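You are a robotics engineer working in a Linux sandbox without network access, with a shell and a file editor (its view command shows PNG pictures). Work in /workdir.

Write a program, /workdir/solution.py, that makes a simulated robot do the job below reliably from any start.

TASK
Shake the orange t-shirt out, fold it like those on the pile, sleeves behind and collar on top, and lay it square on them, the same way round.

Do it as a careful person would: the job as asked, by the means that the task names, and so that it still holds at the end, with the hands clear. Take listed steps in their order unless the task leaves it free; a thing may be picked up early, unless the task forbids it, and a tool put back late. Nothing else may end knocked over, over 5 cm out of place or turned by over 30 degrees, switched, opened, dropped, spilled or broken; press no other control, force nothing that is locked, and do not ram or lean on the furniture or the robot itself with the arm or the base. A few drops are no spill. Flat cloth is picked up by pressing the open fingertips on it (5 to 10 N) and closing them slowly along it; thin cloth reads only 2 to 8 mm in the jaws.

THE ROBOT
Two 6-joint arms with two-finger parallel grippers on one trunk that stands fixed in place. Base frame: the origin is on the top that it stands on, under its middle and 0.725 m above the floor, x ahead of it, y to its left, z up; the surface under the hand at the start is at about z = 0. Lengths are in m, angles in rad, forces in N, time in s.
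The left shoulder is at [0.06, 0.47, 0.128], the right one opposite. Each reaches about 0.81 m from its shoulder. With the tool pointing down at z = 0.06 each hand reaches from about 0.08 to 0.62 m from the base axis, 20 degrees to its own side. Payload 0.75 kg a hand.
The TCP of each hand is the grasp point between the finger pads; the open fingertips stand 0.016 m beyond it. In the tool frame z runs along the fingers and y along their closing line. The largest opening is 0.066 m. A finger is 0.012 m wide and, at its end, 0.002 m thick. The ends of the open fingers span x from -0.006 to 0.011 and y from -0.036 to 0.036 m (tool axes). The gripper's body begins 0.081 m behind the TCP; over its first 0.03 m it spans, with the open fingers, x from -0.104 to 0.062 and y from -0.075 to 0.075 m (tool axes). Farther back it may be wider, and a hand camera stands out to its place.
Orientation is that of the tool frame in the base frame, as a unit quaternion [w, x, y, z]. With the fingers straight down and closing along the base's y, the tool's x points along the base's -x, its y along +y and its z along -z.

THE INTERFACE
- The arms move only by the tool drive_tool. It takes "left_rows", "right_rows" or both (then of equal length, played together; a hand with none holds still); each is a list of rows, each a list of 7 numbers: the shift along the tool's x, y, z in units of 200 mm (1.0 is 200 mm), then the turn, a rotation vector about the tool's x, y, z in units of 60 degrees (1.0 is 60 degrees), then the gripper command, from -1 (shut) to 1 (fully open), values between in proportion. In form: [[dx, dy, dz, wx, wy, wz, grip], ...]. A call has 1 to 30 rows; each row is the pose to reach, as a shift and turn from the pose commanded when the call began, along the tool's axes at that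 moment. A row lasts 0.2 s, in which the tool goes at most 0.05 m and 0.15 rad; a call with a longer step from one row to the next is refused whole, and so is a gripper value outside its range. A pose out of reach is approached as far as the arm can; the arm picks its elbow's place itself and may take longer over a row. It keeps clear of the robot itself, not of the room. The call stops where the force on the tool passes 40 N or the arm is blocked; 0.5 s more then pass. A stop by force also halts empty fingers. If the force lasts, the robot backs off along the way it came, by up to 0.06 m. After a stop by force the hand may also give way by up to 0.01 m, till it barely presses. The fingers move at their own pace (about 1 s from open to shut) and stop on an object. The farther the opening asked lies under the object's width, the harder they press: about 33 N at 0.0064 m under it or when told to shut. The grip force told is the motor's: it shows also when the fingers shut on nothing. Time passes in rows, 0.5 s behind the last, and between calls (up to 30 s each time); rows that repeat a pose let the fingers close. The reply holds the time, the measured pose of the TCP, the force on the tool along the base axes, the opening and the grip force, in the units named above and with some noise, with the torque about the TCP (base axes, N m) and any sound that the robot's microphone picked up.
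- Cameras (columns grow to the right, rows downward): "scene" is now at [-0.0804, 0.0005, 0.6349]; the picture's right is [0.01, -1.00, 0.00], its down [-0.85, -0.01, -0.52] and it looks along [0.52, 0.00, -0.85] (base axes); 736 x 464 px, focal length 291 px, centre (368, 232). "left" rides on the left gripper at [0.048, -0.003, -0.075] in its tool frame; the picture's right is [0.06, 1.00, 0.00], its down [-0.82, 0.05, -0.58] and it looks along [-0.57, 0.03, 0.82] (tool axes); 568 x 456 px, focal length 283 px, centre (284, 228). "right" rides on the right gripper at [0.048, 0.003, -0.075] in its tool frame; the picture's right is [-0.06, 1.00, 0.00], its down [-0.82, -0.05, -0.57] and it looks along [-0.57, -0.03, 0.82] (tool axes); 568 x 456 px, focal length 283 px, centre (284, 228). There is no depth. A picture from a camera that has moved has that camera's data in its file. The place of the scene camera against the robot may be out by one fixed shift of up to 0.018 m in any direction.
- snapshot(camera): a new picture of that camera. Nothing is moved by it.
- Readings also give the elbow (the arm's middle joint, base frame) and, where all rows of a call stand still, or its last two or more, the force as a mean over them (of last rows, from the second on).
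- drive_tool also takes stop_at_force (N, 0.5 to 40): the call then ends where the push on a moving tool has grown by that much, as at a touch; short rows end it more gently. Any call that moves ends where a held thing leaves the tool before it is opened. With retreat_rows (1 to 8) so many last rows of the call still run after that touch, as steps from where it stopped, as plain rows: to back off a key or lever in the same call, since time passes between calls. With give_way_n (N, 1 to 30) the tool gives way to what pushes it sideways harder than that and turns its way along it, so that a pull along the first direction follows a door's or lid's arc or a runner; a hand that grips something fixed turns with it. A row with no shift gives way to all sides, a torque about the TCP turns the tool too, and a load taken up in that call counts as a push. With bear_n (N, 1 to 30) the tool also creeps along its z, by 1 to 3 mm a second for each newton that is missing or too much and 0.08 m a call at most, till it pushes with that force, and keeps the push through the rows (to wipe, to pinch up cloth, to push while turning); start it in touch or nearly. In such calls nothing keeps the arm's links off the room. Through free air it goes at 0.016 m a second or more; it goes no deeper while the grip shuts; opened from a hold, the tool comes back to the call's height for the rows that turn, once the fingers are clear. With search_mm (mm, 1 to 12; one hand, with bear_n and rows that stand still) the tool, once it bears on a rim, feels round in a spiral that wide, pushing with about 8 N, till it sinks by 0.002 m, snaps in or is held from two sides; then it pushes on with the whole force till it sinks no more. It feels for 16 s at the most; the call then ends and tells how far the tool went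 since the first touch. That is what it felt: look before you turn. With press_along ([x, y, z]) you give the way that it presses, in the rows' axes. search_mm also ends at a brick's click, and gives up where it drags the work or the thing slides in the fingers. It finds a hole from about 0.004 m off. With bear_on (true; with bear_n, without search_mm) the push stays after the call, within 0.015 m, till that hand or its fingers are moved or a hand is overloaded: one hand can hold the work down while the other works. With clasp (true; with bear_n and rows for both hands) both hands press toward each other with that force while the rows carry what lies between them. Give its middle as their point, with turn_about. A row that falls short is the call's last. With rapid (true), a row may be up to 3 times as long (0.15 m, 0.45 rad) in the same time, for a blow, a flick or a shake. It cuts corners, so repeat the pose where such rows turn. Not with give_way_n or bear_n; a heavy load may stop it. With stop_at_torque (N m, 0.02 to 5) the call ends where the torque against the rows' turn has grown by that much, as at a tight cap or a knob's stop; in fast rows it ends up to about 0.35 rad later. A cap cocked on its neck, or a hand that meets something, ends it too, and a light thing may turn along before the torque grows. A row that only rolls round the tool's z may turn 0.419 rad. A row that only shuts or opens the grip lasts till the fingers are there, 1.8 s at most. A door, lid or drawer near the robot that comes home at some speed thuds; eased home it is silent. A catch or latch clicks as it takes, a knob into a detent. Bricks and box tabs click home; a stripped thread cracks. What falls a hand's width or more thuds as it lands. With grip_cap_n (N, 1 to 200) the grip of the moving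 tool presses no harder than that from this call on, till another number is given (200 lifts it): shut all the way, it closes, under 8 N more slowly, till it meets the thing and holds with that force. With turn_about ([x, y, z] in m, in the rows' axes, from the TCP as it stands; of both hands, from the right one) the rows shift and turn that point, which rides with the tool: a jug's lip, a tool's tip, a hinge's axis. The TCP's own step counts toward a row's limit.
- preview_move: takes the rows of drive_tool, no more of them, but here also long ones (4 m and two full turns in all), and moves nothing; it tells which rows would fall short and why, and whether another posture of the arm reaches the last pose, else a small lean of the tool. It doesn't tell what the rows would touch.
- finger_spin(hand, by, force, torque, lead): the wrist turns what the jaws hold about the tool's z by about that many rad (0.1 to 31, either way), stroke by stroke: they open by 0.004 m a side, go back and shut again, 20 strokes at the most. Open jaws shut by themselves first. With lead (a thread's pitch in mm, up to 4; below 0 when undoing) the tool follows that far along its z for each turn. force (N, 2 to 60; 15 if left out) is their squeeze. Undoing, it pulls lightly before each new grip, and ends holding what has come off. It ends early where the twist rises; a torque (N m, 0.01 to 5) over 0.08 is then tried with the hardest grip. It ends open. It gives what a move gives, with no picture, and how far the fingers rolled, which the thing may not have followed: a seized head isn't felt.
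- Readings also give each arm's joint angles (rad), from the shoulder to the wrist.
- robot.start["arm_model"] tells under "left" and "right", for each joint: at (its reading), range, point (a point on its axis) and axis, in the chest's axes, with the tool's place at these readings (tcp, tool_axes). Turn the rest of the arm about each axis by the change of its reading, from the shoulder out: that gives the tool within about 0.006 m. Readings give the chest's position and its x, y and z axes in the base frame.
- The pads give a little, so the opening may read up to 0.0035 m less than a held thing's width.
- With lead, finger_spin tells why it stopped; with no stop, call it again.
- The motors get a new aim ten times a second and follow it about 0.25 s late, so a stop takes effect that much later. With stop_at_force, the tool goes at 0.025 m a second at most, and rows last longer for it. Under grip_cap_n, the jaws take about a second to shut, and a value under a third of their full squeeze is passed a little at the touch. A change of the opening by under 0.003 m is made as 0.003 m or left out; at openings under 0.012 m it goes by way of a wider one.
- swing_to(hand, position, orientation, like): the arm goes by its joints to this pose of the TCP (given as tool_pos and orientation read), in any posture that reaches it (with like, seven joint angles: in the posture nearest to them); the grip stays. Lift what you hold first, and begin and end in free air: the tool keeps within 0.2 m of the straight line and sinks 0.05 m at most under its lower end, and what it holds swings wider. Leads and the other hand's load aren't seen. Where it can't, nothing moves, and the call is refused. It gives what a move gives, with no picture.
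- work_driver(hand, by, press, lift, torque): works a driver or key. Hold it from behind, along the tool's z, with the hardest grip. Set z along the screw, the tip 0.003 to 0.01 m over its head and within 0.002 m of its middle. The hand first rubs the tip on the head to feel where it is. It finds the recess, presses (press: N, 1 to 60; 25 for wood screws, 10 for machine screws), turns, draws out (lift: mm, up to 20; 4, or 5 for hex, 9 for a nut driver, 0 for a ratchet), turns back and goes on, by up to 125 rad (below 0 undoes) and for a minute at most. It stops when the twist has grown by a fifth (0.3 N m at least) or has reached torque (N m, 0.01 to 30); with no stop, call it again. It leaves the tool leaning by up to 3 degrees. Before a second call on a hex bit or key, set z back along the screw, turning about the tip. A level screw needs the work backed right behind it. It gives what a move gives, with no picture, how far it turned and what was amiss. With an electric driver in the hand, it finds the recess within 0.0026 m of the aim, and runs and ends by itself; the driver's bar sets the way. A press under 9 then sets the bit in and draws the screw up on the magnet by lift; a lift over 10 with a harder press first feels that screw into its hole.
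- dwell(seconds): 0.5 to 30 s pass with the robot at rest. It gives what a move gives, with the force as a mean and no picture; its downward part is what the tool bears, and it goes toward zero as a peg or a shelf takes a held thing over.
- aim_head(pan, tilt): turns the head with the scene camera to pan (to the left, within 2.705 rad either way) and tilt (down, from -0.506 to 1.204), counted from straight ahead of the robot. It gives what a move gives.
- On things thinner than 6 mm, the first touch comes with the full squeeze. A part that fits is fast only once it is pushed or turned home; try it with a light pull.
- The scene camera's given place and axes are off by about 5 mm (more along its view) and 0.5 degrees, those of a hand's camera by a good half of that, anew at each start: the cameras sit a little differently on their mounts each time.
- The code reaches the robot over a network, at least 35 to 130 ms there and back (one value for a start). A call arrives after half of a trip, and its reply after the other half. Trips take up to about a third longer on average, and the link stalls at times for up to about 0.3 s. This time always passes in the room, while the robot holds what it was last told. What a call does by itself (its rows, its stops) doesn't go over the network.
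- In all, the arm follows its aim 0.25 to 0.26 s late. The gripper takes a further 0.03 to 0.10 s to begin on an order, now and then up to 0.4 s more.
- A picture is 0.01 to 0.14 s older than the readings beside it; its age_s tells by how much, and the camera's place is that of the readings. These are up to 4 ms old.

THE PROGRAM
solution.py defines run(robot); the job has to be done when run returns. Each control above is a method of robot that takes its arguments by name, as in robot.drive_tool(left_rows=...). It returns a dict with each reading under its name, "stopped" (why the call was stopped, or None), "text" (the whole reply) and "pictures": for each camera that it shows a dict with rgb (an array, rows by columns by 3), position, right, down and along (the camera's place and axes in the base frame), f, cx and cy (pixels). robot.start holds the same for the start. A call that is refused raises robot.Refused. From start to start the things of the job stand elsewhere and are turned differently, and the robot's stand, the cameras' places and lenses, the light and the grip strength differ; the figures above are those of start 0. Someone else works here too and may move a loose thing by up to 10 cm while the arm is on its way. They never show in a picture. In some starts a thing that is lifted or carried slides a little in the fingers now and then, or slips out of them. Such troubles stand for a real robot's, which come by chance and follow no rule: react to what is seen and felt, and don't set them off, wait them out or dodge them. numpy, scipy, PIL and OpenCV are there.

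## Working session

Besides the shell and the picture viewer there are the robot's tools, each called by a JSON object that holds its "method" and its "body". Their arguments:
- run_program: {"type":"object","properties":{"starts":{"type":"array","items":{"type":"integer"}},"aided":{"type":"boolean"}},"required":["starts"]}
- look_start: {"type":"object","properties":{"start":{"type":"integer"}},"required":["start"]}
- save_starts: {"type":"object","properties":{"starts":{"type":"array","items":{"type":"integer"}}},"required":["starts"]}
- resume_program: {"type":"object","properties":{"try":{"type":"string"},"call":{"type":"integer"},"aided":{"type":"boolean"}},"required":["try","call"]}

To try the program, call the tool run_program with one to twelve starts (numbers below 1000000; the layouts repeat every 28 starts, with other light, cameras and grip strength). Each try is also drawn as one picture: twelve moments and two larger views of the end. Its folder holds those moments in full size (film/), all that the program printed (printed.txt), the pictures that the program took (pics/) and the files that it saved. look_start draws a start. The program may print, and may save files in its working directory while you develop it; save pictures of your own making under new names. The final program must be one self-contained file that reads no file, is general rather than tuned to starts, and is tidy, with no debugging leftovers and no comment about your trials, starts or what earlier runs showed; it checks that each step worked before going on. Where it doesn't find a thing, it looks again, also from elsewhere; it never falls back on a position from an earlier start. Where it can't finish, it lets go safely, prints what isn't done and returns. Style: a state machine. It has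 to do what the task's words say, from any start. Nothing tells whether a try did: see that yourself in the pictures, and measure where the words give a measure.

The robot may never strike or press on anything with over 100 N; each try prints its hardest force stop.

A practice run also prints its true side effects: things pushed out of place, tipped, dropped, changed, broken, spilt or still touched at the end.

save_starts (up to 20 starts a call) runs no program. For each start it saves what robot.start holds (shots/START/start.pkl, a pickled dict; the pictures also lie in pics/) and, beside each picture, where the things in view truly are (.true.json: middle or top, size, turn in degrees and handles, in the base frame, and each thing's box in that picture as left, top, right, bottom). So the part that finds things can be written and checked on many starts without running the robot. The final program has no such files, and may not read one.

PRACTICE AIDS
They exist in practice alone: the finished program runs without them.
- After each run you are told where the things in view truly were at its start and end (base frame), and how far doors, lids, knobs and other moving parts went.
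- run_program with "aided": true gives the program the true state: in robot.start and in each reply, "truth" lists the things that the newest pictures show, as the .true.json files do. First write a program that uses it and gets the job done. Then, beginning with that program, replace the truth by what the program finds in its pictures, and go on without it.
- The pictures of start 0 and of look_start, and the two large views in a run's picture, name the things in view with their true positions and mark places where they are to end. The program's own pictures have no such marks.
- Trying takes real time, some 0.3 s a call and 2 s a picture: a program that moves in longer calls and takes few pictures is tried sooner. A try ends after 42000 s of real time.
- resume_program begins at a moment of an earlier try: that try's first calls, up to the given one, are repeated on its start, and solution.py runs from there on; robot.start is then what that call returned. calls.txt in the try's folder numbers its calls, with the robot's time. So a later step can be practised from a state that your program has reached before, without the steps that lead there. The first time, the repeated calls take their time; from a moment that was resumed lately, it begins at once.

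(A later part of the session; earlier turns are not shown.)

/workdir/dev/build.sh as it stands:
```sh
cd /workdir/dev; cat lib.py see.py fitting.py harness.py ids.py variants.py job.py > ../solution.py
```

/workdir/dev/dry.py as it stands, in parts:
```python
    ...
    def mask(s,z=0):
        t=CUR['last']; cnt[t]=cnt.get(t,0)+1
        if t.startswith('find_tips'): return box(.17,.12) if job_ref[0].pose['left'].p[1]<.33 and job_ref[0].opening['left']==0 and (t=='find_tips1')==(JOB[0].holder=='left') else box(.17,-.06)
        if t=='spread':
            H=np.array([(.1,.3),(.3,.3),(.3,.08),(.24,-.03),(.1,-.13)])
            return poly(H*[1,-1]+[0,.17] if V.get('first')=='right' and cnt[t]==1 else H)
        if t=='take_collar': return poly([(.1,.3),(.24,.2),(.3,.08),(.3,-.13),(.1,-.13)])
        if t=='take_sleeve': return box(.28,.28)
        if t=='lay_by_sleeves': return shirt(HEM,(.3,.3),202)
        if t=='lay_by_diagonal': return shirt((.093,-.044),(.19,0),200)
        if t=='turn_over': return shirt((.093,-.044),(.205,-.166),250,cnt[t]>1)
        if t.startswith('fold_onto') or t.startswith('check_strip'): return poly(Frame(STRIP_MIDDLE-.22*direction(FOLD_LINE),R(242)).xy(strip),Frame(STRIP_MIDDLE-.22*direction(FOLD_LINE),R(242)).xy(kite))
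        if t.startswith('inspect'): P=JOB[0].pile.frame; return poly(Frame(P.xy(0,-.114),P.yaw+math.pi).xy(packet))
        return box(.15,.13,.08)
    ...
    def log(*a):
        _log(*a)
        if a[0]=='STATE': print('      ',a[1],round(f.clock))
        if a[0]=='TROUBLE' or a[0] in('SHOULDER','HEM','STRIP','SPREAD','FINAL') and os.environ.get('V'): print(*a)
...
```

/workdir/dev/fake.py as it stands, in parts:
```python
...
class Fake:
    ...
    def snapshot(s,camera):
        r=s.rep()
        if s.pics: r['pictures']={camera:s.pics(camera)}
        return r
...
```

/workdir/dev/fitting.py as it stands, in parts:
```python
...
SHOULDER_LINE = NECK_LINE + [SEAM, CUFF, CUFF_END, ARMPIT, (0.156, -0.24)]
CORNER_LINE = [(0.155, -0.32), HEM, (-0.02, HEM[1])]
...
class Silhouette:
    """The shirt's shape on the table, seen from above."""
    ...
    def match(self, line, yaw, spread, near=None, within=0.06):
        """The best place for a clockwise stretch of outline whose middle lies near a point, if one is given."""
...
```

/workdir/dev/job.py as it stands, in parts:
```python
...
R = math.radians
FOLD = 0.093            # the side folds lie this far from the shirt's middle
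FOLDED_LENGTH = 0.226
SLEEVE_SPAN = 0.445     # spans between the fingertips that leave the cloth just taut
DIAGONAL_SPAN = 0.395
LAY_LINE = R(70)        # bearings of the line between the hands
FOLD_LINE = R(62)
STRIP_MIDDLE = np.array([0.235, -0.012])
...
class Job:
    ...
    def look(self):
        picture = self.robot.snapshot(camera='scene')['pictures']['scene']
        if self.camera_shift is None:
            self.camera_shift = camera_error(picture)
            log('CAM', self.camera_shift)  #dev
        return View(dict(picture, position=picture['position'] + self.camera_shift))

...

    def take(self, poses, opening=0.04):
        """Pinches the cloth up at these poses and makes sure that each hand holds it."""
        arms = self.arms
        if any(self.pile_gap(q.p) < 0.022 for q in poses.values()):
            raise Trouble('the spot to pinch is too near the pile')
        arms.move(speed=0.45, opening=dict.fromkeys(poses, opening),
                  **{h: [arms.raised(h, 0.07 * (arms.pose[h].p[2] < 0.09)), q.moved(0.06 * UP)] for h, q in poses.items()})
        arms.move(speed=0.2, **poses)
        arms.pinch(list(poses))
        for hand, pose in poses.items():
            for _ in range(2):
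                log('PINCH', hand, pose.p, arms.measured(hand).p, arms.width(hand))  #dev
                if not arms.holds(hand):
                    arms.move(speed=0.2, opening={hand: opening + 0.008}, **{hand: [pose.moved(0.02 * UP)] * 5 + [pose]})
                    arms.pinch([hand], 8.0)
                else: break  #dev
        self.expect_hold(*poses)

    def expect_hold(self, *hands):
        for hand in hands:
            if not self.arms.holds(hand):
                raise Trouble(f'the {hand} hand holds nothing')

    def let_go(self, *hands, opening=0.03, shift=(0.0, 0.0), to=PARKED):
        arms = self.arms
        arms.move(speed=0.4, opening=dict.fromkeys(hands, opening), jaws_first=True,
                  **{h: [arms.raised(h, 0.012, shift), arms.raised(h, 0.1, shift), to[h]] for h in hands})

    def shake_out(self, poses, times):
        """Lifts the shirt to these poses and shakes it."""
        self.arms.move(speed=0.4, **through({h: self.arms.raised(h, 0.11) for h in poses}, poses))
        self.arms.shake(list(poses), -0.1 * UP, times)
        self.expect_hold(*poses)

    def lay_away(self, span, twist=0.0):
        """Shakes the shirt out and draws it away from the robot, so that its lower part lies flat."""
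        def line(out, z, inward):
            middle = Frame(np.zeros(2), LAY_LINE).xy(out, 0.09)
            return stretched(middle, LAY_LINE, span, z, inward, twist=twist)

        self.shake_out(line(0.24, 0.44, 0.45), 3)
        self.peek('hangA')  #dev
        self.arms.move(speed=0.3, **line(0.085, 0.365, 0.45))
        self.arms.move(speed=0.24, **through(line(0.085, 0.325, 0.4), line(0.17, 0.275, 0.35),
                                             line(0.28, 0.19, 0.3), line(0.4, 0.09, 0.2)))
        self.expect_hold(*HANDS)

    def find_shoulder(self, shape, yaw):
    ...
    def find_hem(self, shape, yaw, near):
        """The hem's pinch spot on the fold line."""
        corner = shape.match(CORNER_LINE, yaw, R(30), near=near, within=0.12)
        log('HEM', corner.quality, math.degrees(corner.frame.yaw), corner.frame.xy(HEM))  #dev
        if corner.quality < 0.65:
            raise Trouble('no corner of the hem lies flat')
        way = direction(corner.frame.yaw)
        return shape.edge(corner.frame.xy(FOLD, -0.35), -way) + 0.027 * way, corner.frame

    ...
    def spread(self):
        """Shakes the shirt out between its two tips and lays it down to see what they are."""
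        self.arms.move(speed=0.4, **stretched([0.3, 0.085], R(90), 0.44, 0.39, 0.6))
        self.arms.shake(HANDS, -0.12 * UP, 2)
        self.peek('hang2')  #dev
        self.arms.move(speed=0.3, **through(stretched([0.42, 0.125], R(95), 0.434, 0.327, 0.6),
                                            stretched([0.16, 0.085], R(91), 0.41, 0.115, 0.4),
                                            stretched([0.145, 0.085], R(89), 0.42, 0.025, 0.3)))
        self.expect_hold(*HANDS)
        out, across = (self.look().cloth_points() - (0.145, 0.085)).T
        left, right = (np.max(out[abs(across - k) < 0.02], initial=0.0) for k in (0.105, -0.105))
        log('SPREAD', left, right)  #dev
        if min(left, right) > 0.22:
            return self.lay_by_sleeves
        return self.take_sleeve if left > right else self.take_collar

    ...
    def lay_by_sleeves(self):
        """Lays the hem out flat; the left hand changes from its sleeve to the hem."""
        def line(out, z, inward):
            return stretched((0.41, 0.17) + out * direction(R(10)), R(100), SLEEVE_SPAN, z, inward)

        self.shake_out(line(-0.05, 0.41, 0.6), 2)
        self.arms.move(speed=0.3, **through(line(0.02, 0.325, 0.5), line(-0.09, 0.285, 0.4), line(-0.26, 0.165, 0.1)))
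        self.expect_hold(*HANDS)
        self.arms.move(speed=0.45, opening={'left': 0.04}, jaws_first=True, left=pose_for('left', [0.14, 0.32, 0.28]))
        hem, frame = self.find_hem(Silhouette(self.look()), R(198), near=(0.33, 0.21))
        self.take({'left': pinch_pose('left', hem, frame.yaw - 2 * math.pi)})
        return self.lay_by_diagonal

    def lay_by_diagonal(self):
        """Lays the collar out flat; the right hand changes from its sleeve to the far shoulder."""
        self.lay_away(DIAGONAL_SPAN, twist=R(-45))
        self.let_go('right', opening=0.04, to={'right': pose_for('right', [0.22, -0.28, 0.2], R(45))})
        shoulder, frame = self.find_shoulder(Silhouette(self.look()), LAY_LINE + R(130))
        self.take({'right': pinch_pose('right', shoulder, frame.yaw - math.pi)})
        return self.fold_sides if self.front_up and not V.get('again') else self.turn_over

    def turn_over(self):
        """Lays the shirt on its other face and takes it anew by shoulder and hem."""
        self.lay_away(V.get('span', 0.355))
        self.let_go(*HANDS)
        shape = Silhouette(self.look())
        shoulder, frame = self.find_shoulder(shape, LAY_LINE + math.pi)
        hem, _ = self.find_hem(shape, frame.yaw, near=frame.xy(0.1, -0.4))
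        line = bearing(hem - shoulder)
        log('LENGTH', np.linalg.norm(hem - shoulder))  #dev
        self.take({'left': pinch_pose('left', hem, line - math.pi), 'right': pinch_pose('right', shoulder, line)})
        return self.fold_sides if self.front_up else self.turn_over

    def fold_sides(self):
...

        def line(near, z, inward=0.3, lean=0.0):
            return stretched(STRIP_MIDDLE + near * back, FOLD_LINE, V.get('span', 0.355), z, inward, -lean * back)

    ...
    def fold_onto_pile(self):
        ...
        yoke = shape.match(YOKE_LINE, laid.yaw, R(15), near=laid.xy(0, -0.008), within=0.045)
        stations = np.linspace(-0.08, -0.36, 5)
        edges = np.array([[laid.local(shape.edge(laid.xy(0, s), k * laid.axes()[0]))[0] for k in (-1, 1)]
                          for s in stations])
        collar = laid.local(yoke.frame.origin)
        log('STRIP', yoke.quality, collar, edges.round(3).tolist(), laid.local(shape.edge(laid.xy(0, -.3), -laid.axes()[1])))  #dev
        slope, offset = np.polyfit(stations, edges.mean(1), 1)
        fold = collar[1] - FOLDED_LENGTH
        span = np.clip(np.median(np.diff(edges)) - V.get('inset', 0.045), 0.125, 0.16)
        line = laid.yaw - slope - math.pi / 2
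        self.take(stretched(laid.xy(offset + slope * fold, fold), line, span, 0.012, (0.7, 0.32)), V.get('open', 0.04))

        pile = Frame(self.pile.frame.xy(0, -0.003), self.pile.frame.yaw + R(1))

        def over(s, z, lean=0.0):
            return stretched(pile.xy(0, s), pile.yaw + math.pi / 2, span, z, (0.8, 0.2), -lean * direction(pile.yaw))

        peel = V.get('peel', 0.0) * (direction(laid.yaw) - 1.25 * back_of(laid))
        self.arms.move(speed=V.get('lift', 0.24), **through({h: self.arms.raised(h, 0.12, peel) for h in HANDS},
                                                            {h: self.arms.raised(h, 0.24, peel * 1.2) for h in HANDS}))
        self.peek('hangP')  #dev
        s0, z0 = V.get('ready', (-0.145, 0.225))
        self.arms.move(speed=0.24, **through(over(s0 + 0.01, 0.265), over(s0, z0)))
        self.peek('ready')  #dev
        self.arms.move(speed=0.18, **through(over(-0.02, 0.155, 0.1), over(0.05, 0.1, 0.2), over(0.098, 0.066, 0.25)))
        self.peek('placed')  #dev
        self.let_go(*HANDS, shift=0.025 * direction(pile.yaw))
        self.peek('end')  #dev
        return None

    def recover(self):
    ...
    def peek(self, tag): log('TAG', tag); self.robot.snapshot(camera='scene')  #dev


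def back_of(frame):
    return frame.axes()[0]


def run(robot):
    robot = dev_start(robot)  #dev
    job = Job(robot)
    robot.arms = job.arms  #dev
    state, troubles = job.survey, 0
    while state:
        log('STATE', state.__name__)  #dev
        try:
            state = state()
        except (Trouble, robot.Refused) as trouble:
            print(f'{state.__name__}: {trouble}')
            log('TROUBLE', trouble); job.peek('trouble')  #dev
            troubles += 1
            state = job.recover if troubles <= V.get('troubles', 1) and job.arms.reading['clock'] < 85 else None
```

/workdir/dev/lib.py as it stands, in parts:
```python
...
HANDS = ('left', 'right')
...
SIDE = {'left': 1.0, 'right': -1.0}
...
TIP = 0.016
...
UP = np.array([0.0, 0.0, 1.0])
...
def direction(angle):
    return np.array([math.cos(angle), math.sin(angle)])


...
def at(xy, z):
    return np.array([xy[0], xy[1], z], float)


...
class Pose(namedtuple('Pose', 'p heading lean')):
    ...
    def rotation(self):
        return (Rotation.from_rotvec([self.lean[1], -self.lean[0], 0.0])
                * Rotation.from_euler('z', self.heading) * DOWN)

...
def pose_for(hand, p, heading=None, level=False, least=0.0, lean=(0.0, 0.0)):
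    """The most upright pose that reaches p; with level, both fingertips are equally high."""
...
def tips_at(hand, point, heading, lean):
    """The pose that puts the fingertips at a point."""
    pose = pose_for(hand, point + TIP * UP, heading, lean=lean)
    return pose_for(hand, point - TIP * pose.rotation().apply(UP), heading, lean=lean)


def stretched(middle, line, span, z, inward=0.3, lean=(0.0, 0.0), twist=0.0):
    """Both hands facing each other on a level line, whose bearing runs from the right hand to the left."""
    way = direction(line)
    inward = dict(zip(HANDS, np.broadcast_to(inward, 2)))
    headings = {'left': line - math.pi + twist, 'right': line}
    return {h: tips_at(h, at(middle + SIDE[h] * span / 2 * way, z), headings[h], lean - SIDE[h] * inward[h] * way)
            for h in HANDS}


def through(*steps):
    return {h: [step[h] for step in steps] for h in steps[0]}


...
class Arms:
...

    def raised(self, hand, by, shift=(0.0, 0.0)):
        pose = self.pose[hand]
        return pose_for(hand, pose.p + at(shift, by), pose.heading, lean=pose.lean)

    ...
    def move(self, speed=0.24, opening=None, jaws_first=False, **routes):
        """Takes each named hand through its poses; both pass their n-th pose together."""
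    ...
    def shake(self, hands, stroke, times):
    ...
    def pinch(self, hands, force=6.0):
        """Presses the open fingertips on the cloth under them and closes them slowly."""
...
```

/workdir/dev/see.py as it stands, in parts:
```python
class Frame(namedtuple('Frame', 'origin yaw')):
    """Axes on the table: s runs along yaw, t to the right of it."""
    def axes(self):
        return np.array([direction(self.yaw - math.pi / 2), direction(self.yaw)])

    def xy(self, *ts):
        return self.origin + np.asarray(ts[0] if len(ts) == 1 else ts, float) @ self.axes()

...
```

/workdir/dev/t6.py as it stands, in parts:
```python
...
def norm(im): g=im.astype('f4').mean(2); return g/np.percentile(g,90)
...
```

View /workdir/dev/o.png

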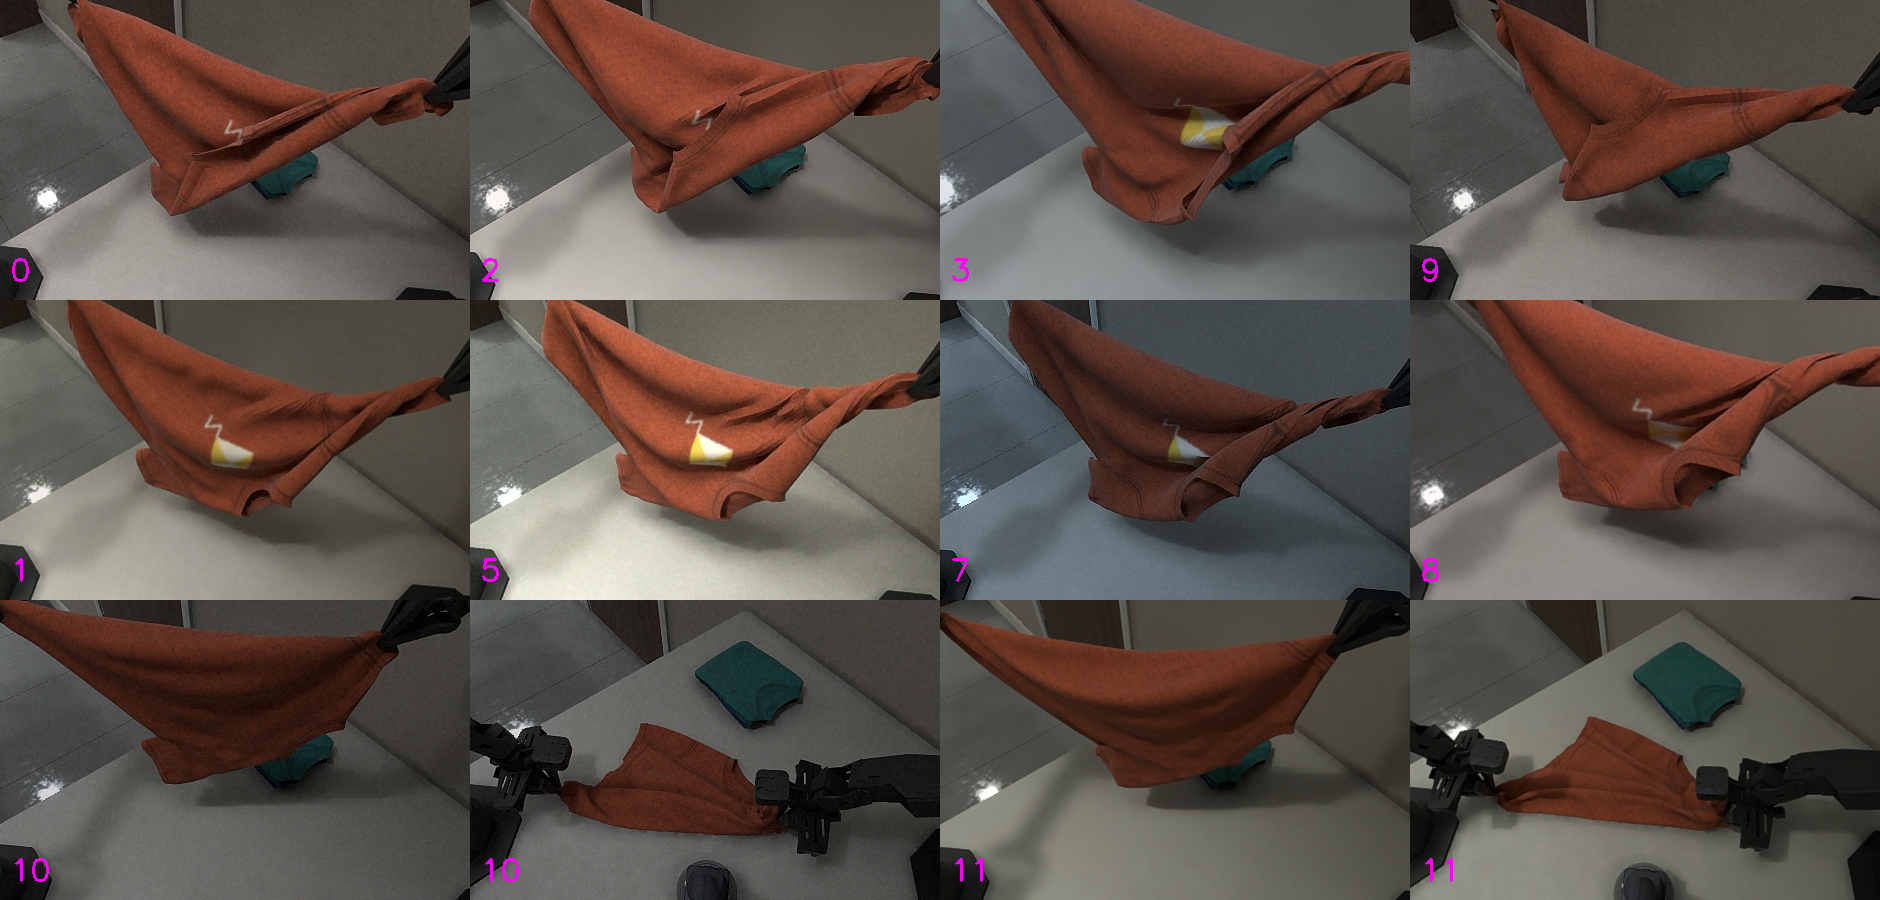

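```bash
cd /workdir/dev; python3 - <<'E'
s=open('lib.py').read()
s=s.replace('''lean=(0.0, 0.0), twist=0.0):
    """Both hands facing each other on a level line, whose bearing runs from the right hand to the left."""''','''lean=(0.0, 0.0), twist=0.0, rise=0.0):
    """Both hands facing each other on a line; its bearing and its rise run from the right hand to the left."""''')
s=s.replace('''    return {h: tips_at(h, at(middle + SIDE[h] * span / 2 * way, z), headings[h], lean - SIDE[h] * inward[h] * way)
            for h in HANDS}''','''    return {h: tips_at(h, at(middle, z) + SIDE[h] / 2 * at(span * way, rise), headings[h],
                       lean - SIDE[h] * inward[h] * way) for h in HANDS}''')
s=s.replace('''    def raised(self''','''    def span(self):
        """The distance between the fingertips of the two hands."""
        left, right = (q.p + TIP * q.rotation().apply(UP) for q in self.pose.values())
        return np.linalg.norm(left - right)

    def raised(self''')
open('lib.py','w').write(s)
s=open('job.py').read()
s=s.replace("def take(self, poses, opening=0.04):","def take(self, poses, opening=0.04, force=6.0):").replace("arms.pinch(list(poses))","arms.pinch(list(poses), force)")
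s=s.replace("def shake_out(self, poses, times):","def shake_out(self, poses, times, stroke=-0.1 * UP):").replace("self.arms.shake(list(poses), -0.1 * UP, times)","self.arms.shake(list(poses), stroke, times)")
s=s.replace('''        self.arms.move(speed=0.4, **through({h: self.arms.raised(h, 0.11) for h in poses}, poses))
''','''        rise = 0.11 * min(self.arms.pose[h].p[2] < 0.2 for h in poses)
        self.arms.move(speed=0.4, **through({h: self.arms.raised(h, rise) for h in poses}, poses))
''')
s=s.replace("self.shake_out(line(0.24, 0.44, 0.45), 3)","self.shake_out(line(0.24, 0.44, 0.45), 2)")
s=s.replace("if min(left, right) > 0.22:","if min(left, right) > 0.235:")
s=s.replace('''        def line(out, z, inward):
            return stretched((0.41, 0.17) + out * direction(R(10)), R(100), SLEEVE_SPAN, z, inward)
''','''        span = min(SLEEVE_SPAN, self.arms.span() + 0.04)

        def line(out, z, inward):
            return stretched((0.41, 0.17) + out * direction(R(10)), R(100), span, z, inward)
''')
s=s.replace("corner = shape.match(CORNER_LINE, yaw, R(30), near=near, within=0.12)","corner = shape.match(CORNER_LINE, yaw, R(22), near=near, within=0.09)").replace("corner.quality < 0.65","corner.quality < 0.8")
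s=s.replace("R(198), near=(0.33, 0.21))","R(200), near=(0.31, 0.25))").replace("near=frame.xy(0.1, -0.4))","near=frame.xy(0.1, -0.405))")
s=s.replace('''        self.lay_away(DIAGONAL_SPAN, twist=R(-45))
''','''        span = min(DIAGONAL_SPAN, self.arms.span())
        for attempt in range(3):
            drop, wide = V.get('tilted', (0.28, 0.24))
            upended = stretched(Frame(np.zeros(2), LAY_LINE).xy(0.24, 0.15), LAY_LINE, wide * span / DIAGONAL_SPAN,
                                0.56 - drop / 2, (0.3, 0.7), twist=R(-45), rise=drop * span / DIAGONAL_SPAN)
            flick = V.get('flick', 0.0) if attempt == 0 else 0.08
            self.shake_out(upended, 3, at(flick * direction(LAY_LINE - math.pi / 2), -0.09))
            self.peek('hangU')  #dev
            self.lay_away(span, twist=R(-45))
            quality = Silhouette(self.look()).match(SHOULDER_LINE, LAY_LINE + R(135), R(25)).quality
            log('OPENED', quality)  #dev
            if quality > 0.8:
                break
''')
s=s.replace("LAY_LINE + R(130))","LAY_LINE + R(135))")
a=s.index("        def line(near, z, inward=0.3, lean=0.0):"); b=s.index("        self.expect_hold(*HANDS)\n        self.let_go(*HANDS, opening=0.024")
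s=s[:a]+'''        def line(near, z, inward=0.3, lean=0.0, rise=0.0):
            return stretched(STRIP_MIDDLE + near * back, FOLD_LINE, V.get('span', 0.355), z, inward, -lean * back, rise=rise)

        self.shake_out(line(-0.03, 0.44, 0.45), 3)
        self.peek('hangG')  #dev
        tilt, turn = V.get('tilt', 0.3), V.get('turnz', 0.2)
        self.arms.move(speed=0.3, **line(0.075, 0.365, 0.4))
        self.arms.move(speed=0.2, **through(line(0.075, 0.335, 0.4), line(0.02, 0.3), line(-0.06, turn + 0.048, rise=-0.005),
                                            line(-0.135, turn, rise=-0.008)))
        self.peek('turn')  #dev
        self.arms.move(speed=0.2, **through(line(-0.07, turn - 0.03, lean=0.3 * tilt), line(0.0, 0.1, lean=0.7 * tilt),
                                            line(0.05, 0.05, lean=tilt), line(V.get('end', 0.08), 0.02, lean=tilt)))
'''+s[b:]
s=s.replace("FOLDED_LENGTH = 0.226","FOLDED_LENGTH = 0.232")
s=s.replace("V.get('inset', 0.045), 0.125, 0.16)","V.get('inset', 0.05), 0.11, 0.16)").replace("span, 0.012, (0.7, 0.32)), V.get('open', 0.04))","span, 0.012, (0.55, 0.45)), V.get('open', 0.04), V.get('force', 6.0))")
a=s.index("        peel = V.get("); b=s.index("        self.peek('placed')")
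s=s[:a]+'''        s0, z0 = V.get('ready', (-0.12, 0.25))
        aside = 0.02 * direction(line + math.pi)
        lifted = {h: self.arms.raised(h, 0.23, aside) for h in HANDS}
        drape = [over(-0.02, 0.16, 0.1), over(0.05, 0.105, 0.2), over(0.102, 0.066, 0.25)]
        if V.get('quick'):
            self.arms.move(speed=0.4, **through(lifted, over(s0, z0), over(s0 + 0.03, z0 - 0.025)))
        else:
            self.arms.move(speed=0.45, **lifted)
            self.peek('hangP')  #dev
            self.arms.move(speed=0.24, **through(over(s0 + 0.01, 0.265), over(s0, z0)))
        self.peek('ready')  #dev
        self.arms.move(speed=0.18, **through(*drape))
'''+s[b:]
s=s.replace('''        self.peek('end')  #dev
''','''        self.peek('end')  #dev
        self.arms.move(speed=0.5, opening={'left': 0.066}, left=pose_for('left', at(pile.xy(-0.21, 0.03), 0.09), R(-45), lean=0.55 * direction(R(-45)))); self.robot.snapshot(camera='left')  #dev
''')
s=s.replace('''def back_of(frame):
    return frame.axes()[0]


''','')
s=s.replace("job.arms.reading['clock'] < 85","job.arms.reading['clock'] < 110")
open('job.py','w').write(s)
s=open('dry.py').read()
s=s.replace("if t=='lay_by_diagonal':","if t.startswith('lay_by_diagonal'):")
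open('dry.py','w').write(s)
E
cat > variants.py <<'E'

def variant(s):
    v=dict(troubles=1,span=0.357,tilt=0.25,turnz=[0.2,0.19][s//2%2],flick=[0.0,0.07][s%2],tilted=[(0.28,0.24),(0.31,0.17),(0.28,0.24)][s%3],
           open=[0.04,0.048,0.04][s//4],force=[6.0,6.0,9.0][s//4],quick=s%4 in(1,2),inset=[0.05,0.06][s//3%2])
    if s==11: v['first']='right'
    if s==9: v['again']=True
    return v
E
sh build.sh; python3 dry.py 0 1 2 6 7 9 | grep -E "call|TROUBLE|==|end" | grep -vE "call (4|12) "
```

```text
===== 0
       end 102
===== 1
       end 101
===== 2
       end 101
===== 6
  call 67 {'right wall': 0.018} {'left': [0.33, -0.1, 0.24], 'right': [0.43, -0.21, 0.24]}
  call 69 {'right wall': 0.02} {'left': [0.46, 0.04, 0.08], 'right': [0.56, -0.07, 0.08]}
       end 100
===== 7
       end 102
===== 9
       end 132
```

```bash
cd /workdir; ls; wc -l solution.py dev/*.py; cat dev/variants.py
```

```text
dev
pics
runs
shots
solution.py
start0
   818 solution.py
    95 dev/base0.py
    26 dev/carve.py
    43 dev/dry.py
    17 dev/e1.py
    32 dev/e2.py
    58 dev/e3.py
    35 dev/e4.py
    81 dev/e5.py
   168 dev/e6.py
   141 dev/e7.py
    58 dev/fake.py
    68 dev/fitting.py
    66 dev/fitting_013.py
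    34 dev/harness.py
     4 dev/ids.py
   325 dev/job.py
    24 dev/kin.py
   308 dev/lib.py
   249 dev/lib_013.py
    16 dev/mont.py
    72 dev/see.py
    36 dev/sh.py
    14 dev/sheet.py
    16 dev/t1.py
    12 dev/t2.py
    14 dev/t3.py
    15 dev/t4.py
     5 dev/t5.py
    24 dev/t6.py
    12 dev/t7.py
    23 dev/t8.py
    21 dev/t9.py
    31 dev/util.py
     7 dev/variants.py
  2968 total

def variant(s):
    v=dict(troubles=1,span=0.357,tilt=0.25,turnz=[0.2,0.19][s//2%2],flick=[0.0,0.07][s%2],tilted=[(0.28,0.24),(0.31,0.17),(0.28,0.24)][s%3],
           open=[0.04,0.048,0.04][s//4],force=[6.0,6.0,9.0][s//4],quick=s%4 in(1,2),inset=[0.05,0.06][s//3%2])
    if s==11: v['first']='right'
    if s==9: v['again']=True
    return v
```

```bash
cd /workdir; cat dev/job.py
```

```text
# ---------------------------------------------------------------- the job

R = math.radians
FOLD = 0.093            # the side folds lie this far from the shirt's middle
FOLDED_LENGTH = 0.232
SLEEVE_SPAN = 0.445     # spans between the fingertips that leave the cloth just taut
DIAGONAL_SPAN = 0.395
LAY_LINE = R(70)        # bearings of the line between the hands
FOLD_LINE = R(62)
STRIP_MIDDLE = np.array([0.235, -0.012])
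PARKED = {h: pose_for(h, [0.2, SIDE[h] * 0.4, 0.24]) for h in HANDS}
MOST_TROUBLES = V.get('troubles', 6)


def far_tip(points, way, radius):
    """A spot just inside the cloth's farthest corner along a way."""
    if not len(points):
        raise Trouble('the shirt is not in view')
    tip = points[np.argmax(points @ way)]
    return points[np.linalg.norm(points - tip, axis=1) < radius].mean(0)


def pinch_pose(hand, xy, heading=None):
    return pose_for(hand, at(xy, TIP + 0.009), heading, level=True)


class Job:
    """The state machine: each state does one step, checks it and returns the next state."""

    def __init__(self, robot):
        self.robot = robot
        self.arms = Arms(robot)
        self.camera_shift = None
        self.pile = None
        self.holder = V.get('first', 'left')
        self.front_up = False

    # ---- tools of the states

    def look(self):
        picture = self.robot.snapshot(camera='scene')['pictures']['scene']
        if self.camera_shift is None:
            self.camera_shift = camera_error(picture)
            log('CAM', self.camera_shift)  #dev
        return View(dict(picture, position=picture['position'] + self.camera_shift))

    def pile_gap(self, xy):
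        beyond = abs(self.pile.frame.local(xy)) - (self.pile.width / 2, self.pile.length / 2)
        return np.linalg.norm(np.maximum(beyond, 0), axis=-1)

    def take(self, poses, opening=0.04, force=6.0):
        """Pinches the cloth up at these poses and makes sure that each hand holds it."""
        arms = self.arms
        if any(self.pile_gap(q.p) < 0.022 for q in poses.values()):
            raise Trouble('the spot to pinch is too near the pile')
        arms.move(speed=0.45, opening=dict.fromkeys(poses, opening),
                  **{h: [arms.raised(h, 0.07 * (arms.pose[h].p[2] < 0.09)), q.moved(0.06 * UP)] for h, q in poses.items()})
        arms.move(speed=0.2, **poses)
        arms.pinch(list(poses), force)
        for hand, pose in poses.items():
            for _ in range(2):
                log('PINCH', hand, pose.p, arms.measured(hand).p, arms.width(hand))  #dev
                if not arms.holds(hand):
                    arms.move(speed=0.2, opening={hand: opening + 0.008}, **{hand: [pose.moved(0.02 * UP)] * 5 + [pose]})
                    arms.pinch([hand], 8.0)
                else: break  #dev
        self.expect_hold(*poses)

    def expect_hold(self, *hands):
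        for hand in hands:
            if not self.arms.holds(hand):
                raise Trouble(f'the {hand} hand holds nothing')

    def let_go(self, *hands, opening=0.03, shift=(0.0, 0.0), to=PARKED):
        arms = self.arms
        arms.move(speed=0.4, opening=dict.fromkeys(hands, opening), jaws_first=True,
                  **{h: [arms.raised(h, 0.012, shift), arms.raised(h, 0.1, shift), to[h]] for h in hands})

    def shake_out(self, poses, times, stroke=-0.1 * UP):
        """Lifts the shirt to these poses and shakes it."""
        rise = 0.11 * min(self.arms.pose[h].p[2] < 0.2 for h in poses)
        self.arms.move(speed=0.4, **through({h: self.arms.raised(h, rise) for h in poses}, poses))
        self.arms.shake(list(poses), stroke, times)
        self.expect_hold(*poses)

    def lay_away(self, span, twist=0.0):
        """Shakes the shirt out and draws it away from the robot, so that its lower part lies flat."""
        def line(out, z, inward):
            middle = Frame(np.zeros(2), LAY_LINE).xy(out, 0.09)
            return stretched(middle, LAY_LINE, span, z, inward, twist=twist)

        self.shake_out(line(0.24, 0.44, 0.45), 2)
        self.peek('hangA')  #dev
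        self.arms.move(speed=0.3, **line(0.085, 0.365, 0.45))
        self.arms.move(speed=0.24, **through(line(0.085, 0.325, 0.4), line(0.17, 0.275, 0.35),
                                             line(0.28, 0.19, 0.3), line(0.4, 0.09, 0.2)))
        self.expect_hold(*HANDS)

    def find_shoulder(self, shape, yaw):
        """The near shoulder's pinch spot on the fold line; also notes which face is up."""
        shoulder = shape.match(SHOULDER_LINE, yaw, R(35))
        self.front_up = shape.shows_print(shoulder.frame)
        log('SHOULDER', shoulder.quality, math.degrees(shoulder.frame.yaw), shoulder.frame.origin, self.front_up)  #dev
        if shoulder.quality < 0.55:
            raise Trouble('no shoulder lies flat')
        way = direction(shoulder.frame.yaw)
        return shape.edge(shoulder.frame.xy(FOLD, -0.12), way) - 0.026 * way, shoulder.frame

    def find_hem(self, shape, yaw, near):
        """The hem's pinch spot on the fold line."""
        corner = shape.match(CORNER_LINE, yaw, R(22), near=near, within=0.09)
        log('HEM', corner.quality, math.degrees(corner.frame.yaw), corner.frame.xy(HEM))  #dev
        if corner.quality < 0.8:
            raise Trouble('no corner of the hem lies flat')
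        way = direction(corner.frame.yaw)
        return shape.edge(corner.frame.xy(FOLD, -0.35), -way) + 0.027 * way, corner.frame

    # ---- states

    def survey(self):
        self.arms.reading.update(self.robot.aim_head(pan=0.1, tilt=1.08))
        self.pile = find_pile(self.look())
        if self.pile is None:
            raise Trouble('the pile is not in view')
        return self.pick_up

    def pick_up(self):
        """Takes the shirt by its middle, however it lies."""
        arms, hand = self.arms, self.holder
        middle = self.look().cloth_points(0.04).mean(0)
        aside = pose_for(OTHER[hand], [0.24, -SIDE[hand] * 0.38, 0.22])
        arms.move(speed=0.55, opening={hand: 0.042}, **{hand: pose_for(hand, at(middle, 0.13)), OTHER[hand]: aside})
        arms.move(**{hand: pose_for(hand, at(middle, 0.058))})
        arms.set_jaws(0.0, hand)
        if not arms.holds(hand):
            self.take({hand: pinch_pose(hand, middle)})
        return self.find_tips

    def find_tips(self):
        """Twice lets the shirt hang, lays it out in a line and takes its far end with the free hand."""
        arms = self.arms
        for hand, height in ((self.holder, 0.42), (OTHER[self.holder], 0.58)):
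            free, side = OTHER[hand], SIDE[hand]
            arms.move(speed=0.45, opening={free: 0.04}, jaws_first=True,
                      **{hand: [arms.raised(hand, 0.12), pose_for(hand, [0.21, -side * 0.04, height])],
                         free: [arms.raised(free, 0.1 * (arms.pose[free].p[2] < 0.2)), PARKED[free]]})
            arms.shake([hand], -0.12 * UP, 2)
            length = self.look().hanging_length(arms.measured(hand).p)
            log('LENGTH', length)  #dev
            if length == 0:
                arms.set_jaws(0.04, hand)
            self.expect_hold(hand)
            arms.move(speed=0.3, **{hand: [pose_for(hand, [0.21, -side * 0.06, min(height, length + 0.03)]),
                                           pose_for(hand, [0.21, side * 0.27, max(0.06, length - 0.22)])]})
            self.take({free: pinch_pose(free, far_tip(self.look().cloth_points(), [0, -side], 0.03))})
        return self.spread

    def spread(self):
        """Shakes the shirt out between its two tips and lays it down to see what they are."""
        self.arms.move(speed=0.4, **stretched([0.3, 0.085], R(90), 0.44, 0.39, 0.6))
        self.arms.shake(HANDS, -0.12 * UP, 2)
        self.peek('hang2')  #dev
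        self.arms.move(speed=0.3, **through(stretched([0.42, 0.125], R(95), 0.434, 0.327, 0.6),
                                            stretched([0.16, 0.085], R(91), 0.41, 0.115, 0.4),
                                            stretched([0.145, 0.085], R(89), 0.42, 0.025, 0.3)))
        self.expect_hold(*HANDS)
        out, across = (self.look().cloth_points() - (0.145, 0.085)).T
        left, right = (np.max(out[abs(across - k) < 0.02], initial=0.0) for k in (0.105, -0.105))
        log('SPREAD', left, right)  #dev
        if min(left, right) > 0.235:
            return self.lay_by_sleeves
        return self.take_sleeve if left > right else self.take_collar

    def take_sleeve(self):
        """The right hand has a sleeve and the left the hem: the left changes to the other sleeve."""
        self.let_go('left', opening=0.035)
        cuff = far_tip(self.look().cloth_points(), direction(R(28)), 0.045)
        self.take({'left': pinch_pose('left', cuff, R(-75))})
        return self.lay_by_sleeves

    def take_collar(self):
        """The left hand has the sleeve: a new hold at the collar brings the tips the other way round."""
        self.let_go(*HANDS, opening=0.035)
        collar = Silhouette(self.look()).edge([0.145, 0.11], [1.0, 0.0]) - (0.03, 0.0)
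        self.holder = 'right'
        self.take({'right': pinch_pose('right', collar)})
        return self.find_tips

    def lay_by_sleeves(self):
        """Lays the hem out flat; the left hand changes from its sleeve to the hem."""
        span = min(SLEEVE_SPAN, self.arms.span() + 0.04)

        def line(out, z, inward):
            return stretched((0.41, 0.17) + out * direction(R(10)), R(100), span, z, inward)

        self.shake_out(line(-0.05, 0.41, 0.6), 2)
        self.arms.move(speed=0.3, **through(line(0.02, 0.325, 0.5), line(-0.09, 0.285, 0.4), line(-0.26, 0.165, 0.1)))
        self.expect_hold(*HANDS)
        self.arms.move(speed=0.45, opening={'left': 0.04}, jaws_first=True, left=pose_for('left', [0.14, 0.32, 0.28]))
        hem, frame = self.find_hem(Silhouette(self.look()), R(200), near=(0.31, 0.25))
        self.take({'left': pinch_pose('left', hem, frame.yaw - 2 * math.pi)})
        return self.lay_by_diagonal

    def lay_by_diagonal(self):
        """Lays the collar out flat; the right hand changes from its sleeve to the far shoulder."""
        span = min(DIAGONAL_SPAN, self.arms.span())
        for attempt in range(3):
            drop, wide = V.get('tilted', (0.28, 0.24))
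            upended = stretched(Frame(np.zeros(2), LAY_LINE).xy(0.24, 0.15), LAY_LINE, wide * span / DIAGONAL_SPAN,
                                0.56 - drop / 2, (0.3, 0.7), twist=R(-45), rise=drop * span / DIAGONAL_SPAN)
            flick = V.get('flick', 0.0) if attempt == 0 else 0.08
            self.shake_out(upended, 3, at(flick * direction(LAY_LINE - math.pi / 2), -0.09))
            self.peek('hangU')  #dev
            self.lay_away(span, twist=R(-45))
            quality = Silhouette(self.look()).match(SHOULDER_LINE, LAY_LINE + R(135), R(25)).quality
            log('OPENED', quality)  #dev
            if quality > 0.8:
                break
        self.let_go('right', opening=0.04, to={'right': pose_for('right', [0.22, -0.28, 0.2], R(45))})
        shoulder, frame = self.find_shoulder(Silhouette(self.look()), LAY_LINE + R(135))
        self.take({'right': pinch_pose('right', shoulder, frame.yaw - math.pi)})
        return self.fold_sides if self.front_up and not V.get('again') else self.turn_over

    def turn_over(self):
        """Lays the shirt on its other face and takes it anew by shoulder and hem."""
        self.lay_away(V.get('span', 0.355))
        self.let_go(*HANDS)
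        shape = Silhouette(self.look())
        shoulder, frame = self.find_shoulder(shape, LAY_LINE + math.pi)
        hem, _ = self.find_hem(shape, frame.yaw, near=frame.xy(0.1, -0.405))
        line = bearing(hem - shoulder)
        log('LENGTH', np.linalg.norm(hem - shoulder))  #dev
        self.take({'left': pinch_pose('left', hem, line - math.pi), 'right': pinch_pose('right', shoulder, line)})
        return self.fold_sides if self.front_up else self.turn_over

    def fold_sides(self):
        """Held along one fold line, the shirt is laid there and back, which puts both sides under it."""
        back = direction(FOLD_LINE + math.pi / 2)

        def line(near, z, inward=0.3, lean=0.0, rise=0.0):
            return stretched(STRIP_MIDDLE + near * back, FOLD_LINE, V.get('span', 0.355), z, inward, -lean * back, rise=rise)

        self.shake_out(line(-0.03, 0.44, 0.45), 3)
        self.peek('hangG')  #dev
        tilt, turn = V.get('tilt', 0.3), V.get('turnz', 0.2)
        self.arms.move(speed=0.3, **line(0.075, 0.365, 0.4))
        self.arms.move(speed=0.2, **through(line(0.075, 0.335, 0.4), line(0.02, 0.3), line(-0.06, turn + 0.048, rise=-0.005),
                                            line(-0.135, turn, rise=-0.008)))
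        self.peek('turn')  #dev
        self.arms.move(speed=0.2, **through(line(-0.07, turn - 0.03, lean=0.3 * tilt), line(0.0, 0.1, lean=0.7 * tilt),
                                            line(0.05, 0.05, lean=tilt), line(V.get('end', 0.08), 0.02, lean=tilt)))
        self.expect_hold(*HANDS)
        self.let_go(*HANDS, opening=0.024, shift=0.018 * back)
        return self.fold_onto_pile

    def fold_onto_pile(self):
        """Lifts the strip at its middle, so that it hangs in two, and drapes it over the pile."""
        view = self.look()
        self.pile = find_pile(view) or self.pile
        shape = Silhouette(view)
        laid = Frame(STRIP_MIDDLE - 0.22 * direction(FOLD_LINE), FOLD_LINE + math.pi)
        yoke = shape.match(YOKE_LINE, laid.yaw, R(15), near=laid.xy(0, -0.008), within=0.045)
        stations = np.linspace(-0.08, -0.36, 5)
        edges = np.array([[laid.local(shape.edge(laid.xy(0, s), k * laid.axes()[0]))[0] for k in (-1, 1)]
                          for s in stations])
        collar = laid.local(yoke.frame.origin)
        log('STRIP', yoke.quality, collar, edges.round(3).tolist(), laid.local(shape.edge(laid.xy(0, -.3), -laid.axes()[1])))  #dev
        slope, offset = np.polyfit(stations, edges.mean(1), 1)
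        fold = collar[1] - FOLDED_LENGTH
        span = np.clip(np.median(np.diff(edges)) - V.get('inset', 0.05), 0.11, 0.16)
        line = laid.yaw - slope - math.pi / 2
        self.take(stretched(laid.xy(offset + slope * fold, fold), line, span, 0.012, (0.55, 0.45)), V.get('open', 0.04), V.get('force', 6.0))

        pile = Frame(self.pile.frame.xy(0, -0.003), self.pile.frame.yaw + R(1))

        def over(s, z, lean=0.0):
            return stretched(pile.xy(0, s), pile.yaw + math.pi / 2, span, z, (0.8, 0.2), -lean * direction(pile.yaw))

        s0, z0 = V.get('ready', (-0.12, 0.25))
        aside = 0.02 * direction(line + math.pi)
        lifted = {h: self.arms.raised(h, 0.23, aside) for h in HANDS}
        drape = [over(-0.02, 0.16, 0.1), over(0.05, 0.105, 0.2), over(0.102, 0.066, 0.25)]
        if V.get('quick'):
            self.arms.move(speed=0.4, **through(lifted, over(s0, z0), over(s0 + 0.03, z0 - 0.025)))
        else:
            self.arms.move(speed=0.45, **lifted)
            self.peek('hangP')  #dev
            self.arms.move(speed=0.24, **through(over(s0 + 0.01, 0.265), over(s0, z0)))
        self.peek('ready')  #dev
        self.arms.move(speed=0.18, **through(*drape))
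        self.peek('placed')  #dev
        self.let_go(*HANDS, shift=0.025 * direction(pile.yaw))
        self.peek('end')  #dev
        self.arms.move(speed=0.5, opening={'left': 0.066}, left=pose_for('left', at(pile.xy(-0.21, 0.03), 0.09), R(-45), lean=0.55 * direction(R(-45)))); self.robot.snapshot(camera='left')  #dev
        return None

    def recover(self):
        """Goes on from whatever hold is left, or picks the shirt up anew."""
        holding = [h for h in HANDS if self.arms.holds(h)]
        if holding:
            self.holder = holding[-1]
            return self.find_tips
        self.let_go(*HANDS, opening=0.04)
        self.holder = 'left'
        return self.pick_up

    def peek(self, tag): log('TAG', tag); self.robot.snapshot(camera='scene')  #dev


def run(robot):
    robot = dev_start(robot)  #dev
    job = Job(robot)
    robot.arms = job.arms  #dev
    state, troubles = job.survey, 0
    while state:
        log('STATE', state.__name__)  #dev
        try:
            state = state()
        except (Trouble, robot.Refused) as trouble:
            print(f'{state.__name__}: {trouble}')
            log('TROUBLE', trouble); job.peek('trouble')  #dev
            troubles += 1
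            state = job.recover if troubles <= V.get('troubles', 1) and job.arms.reading['clock'] < 110 else None
```

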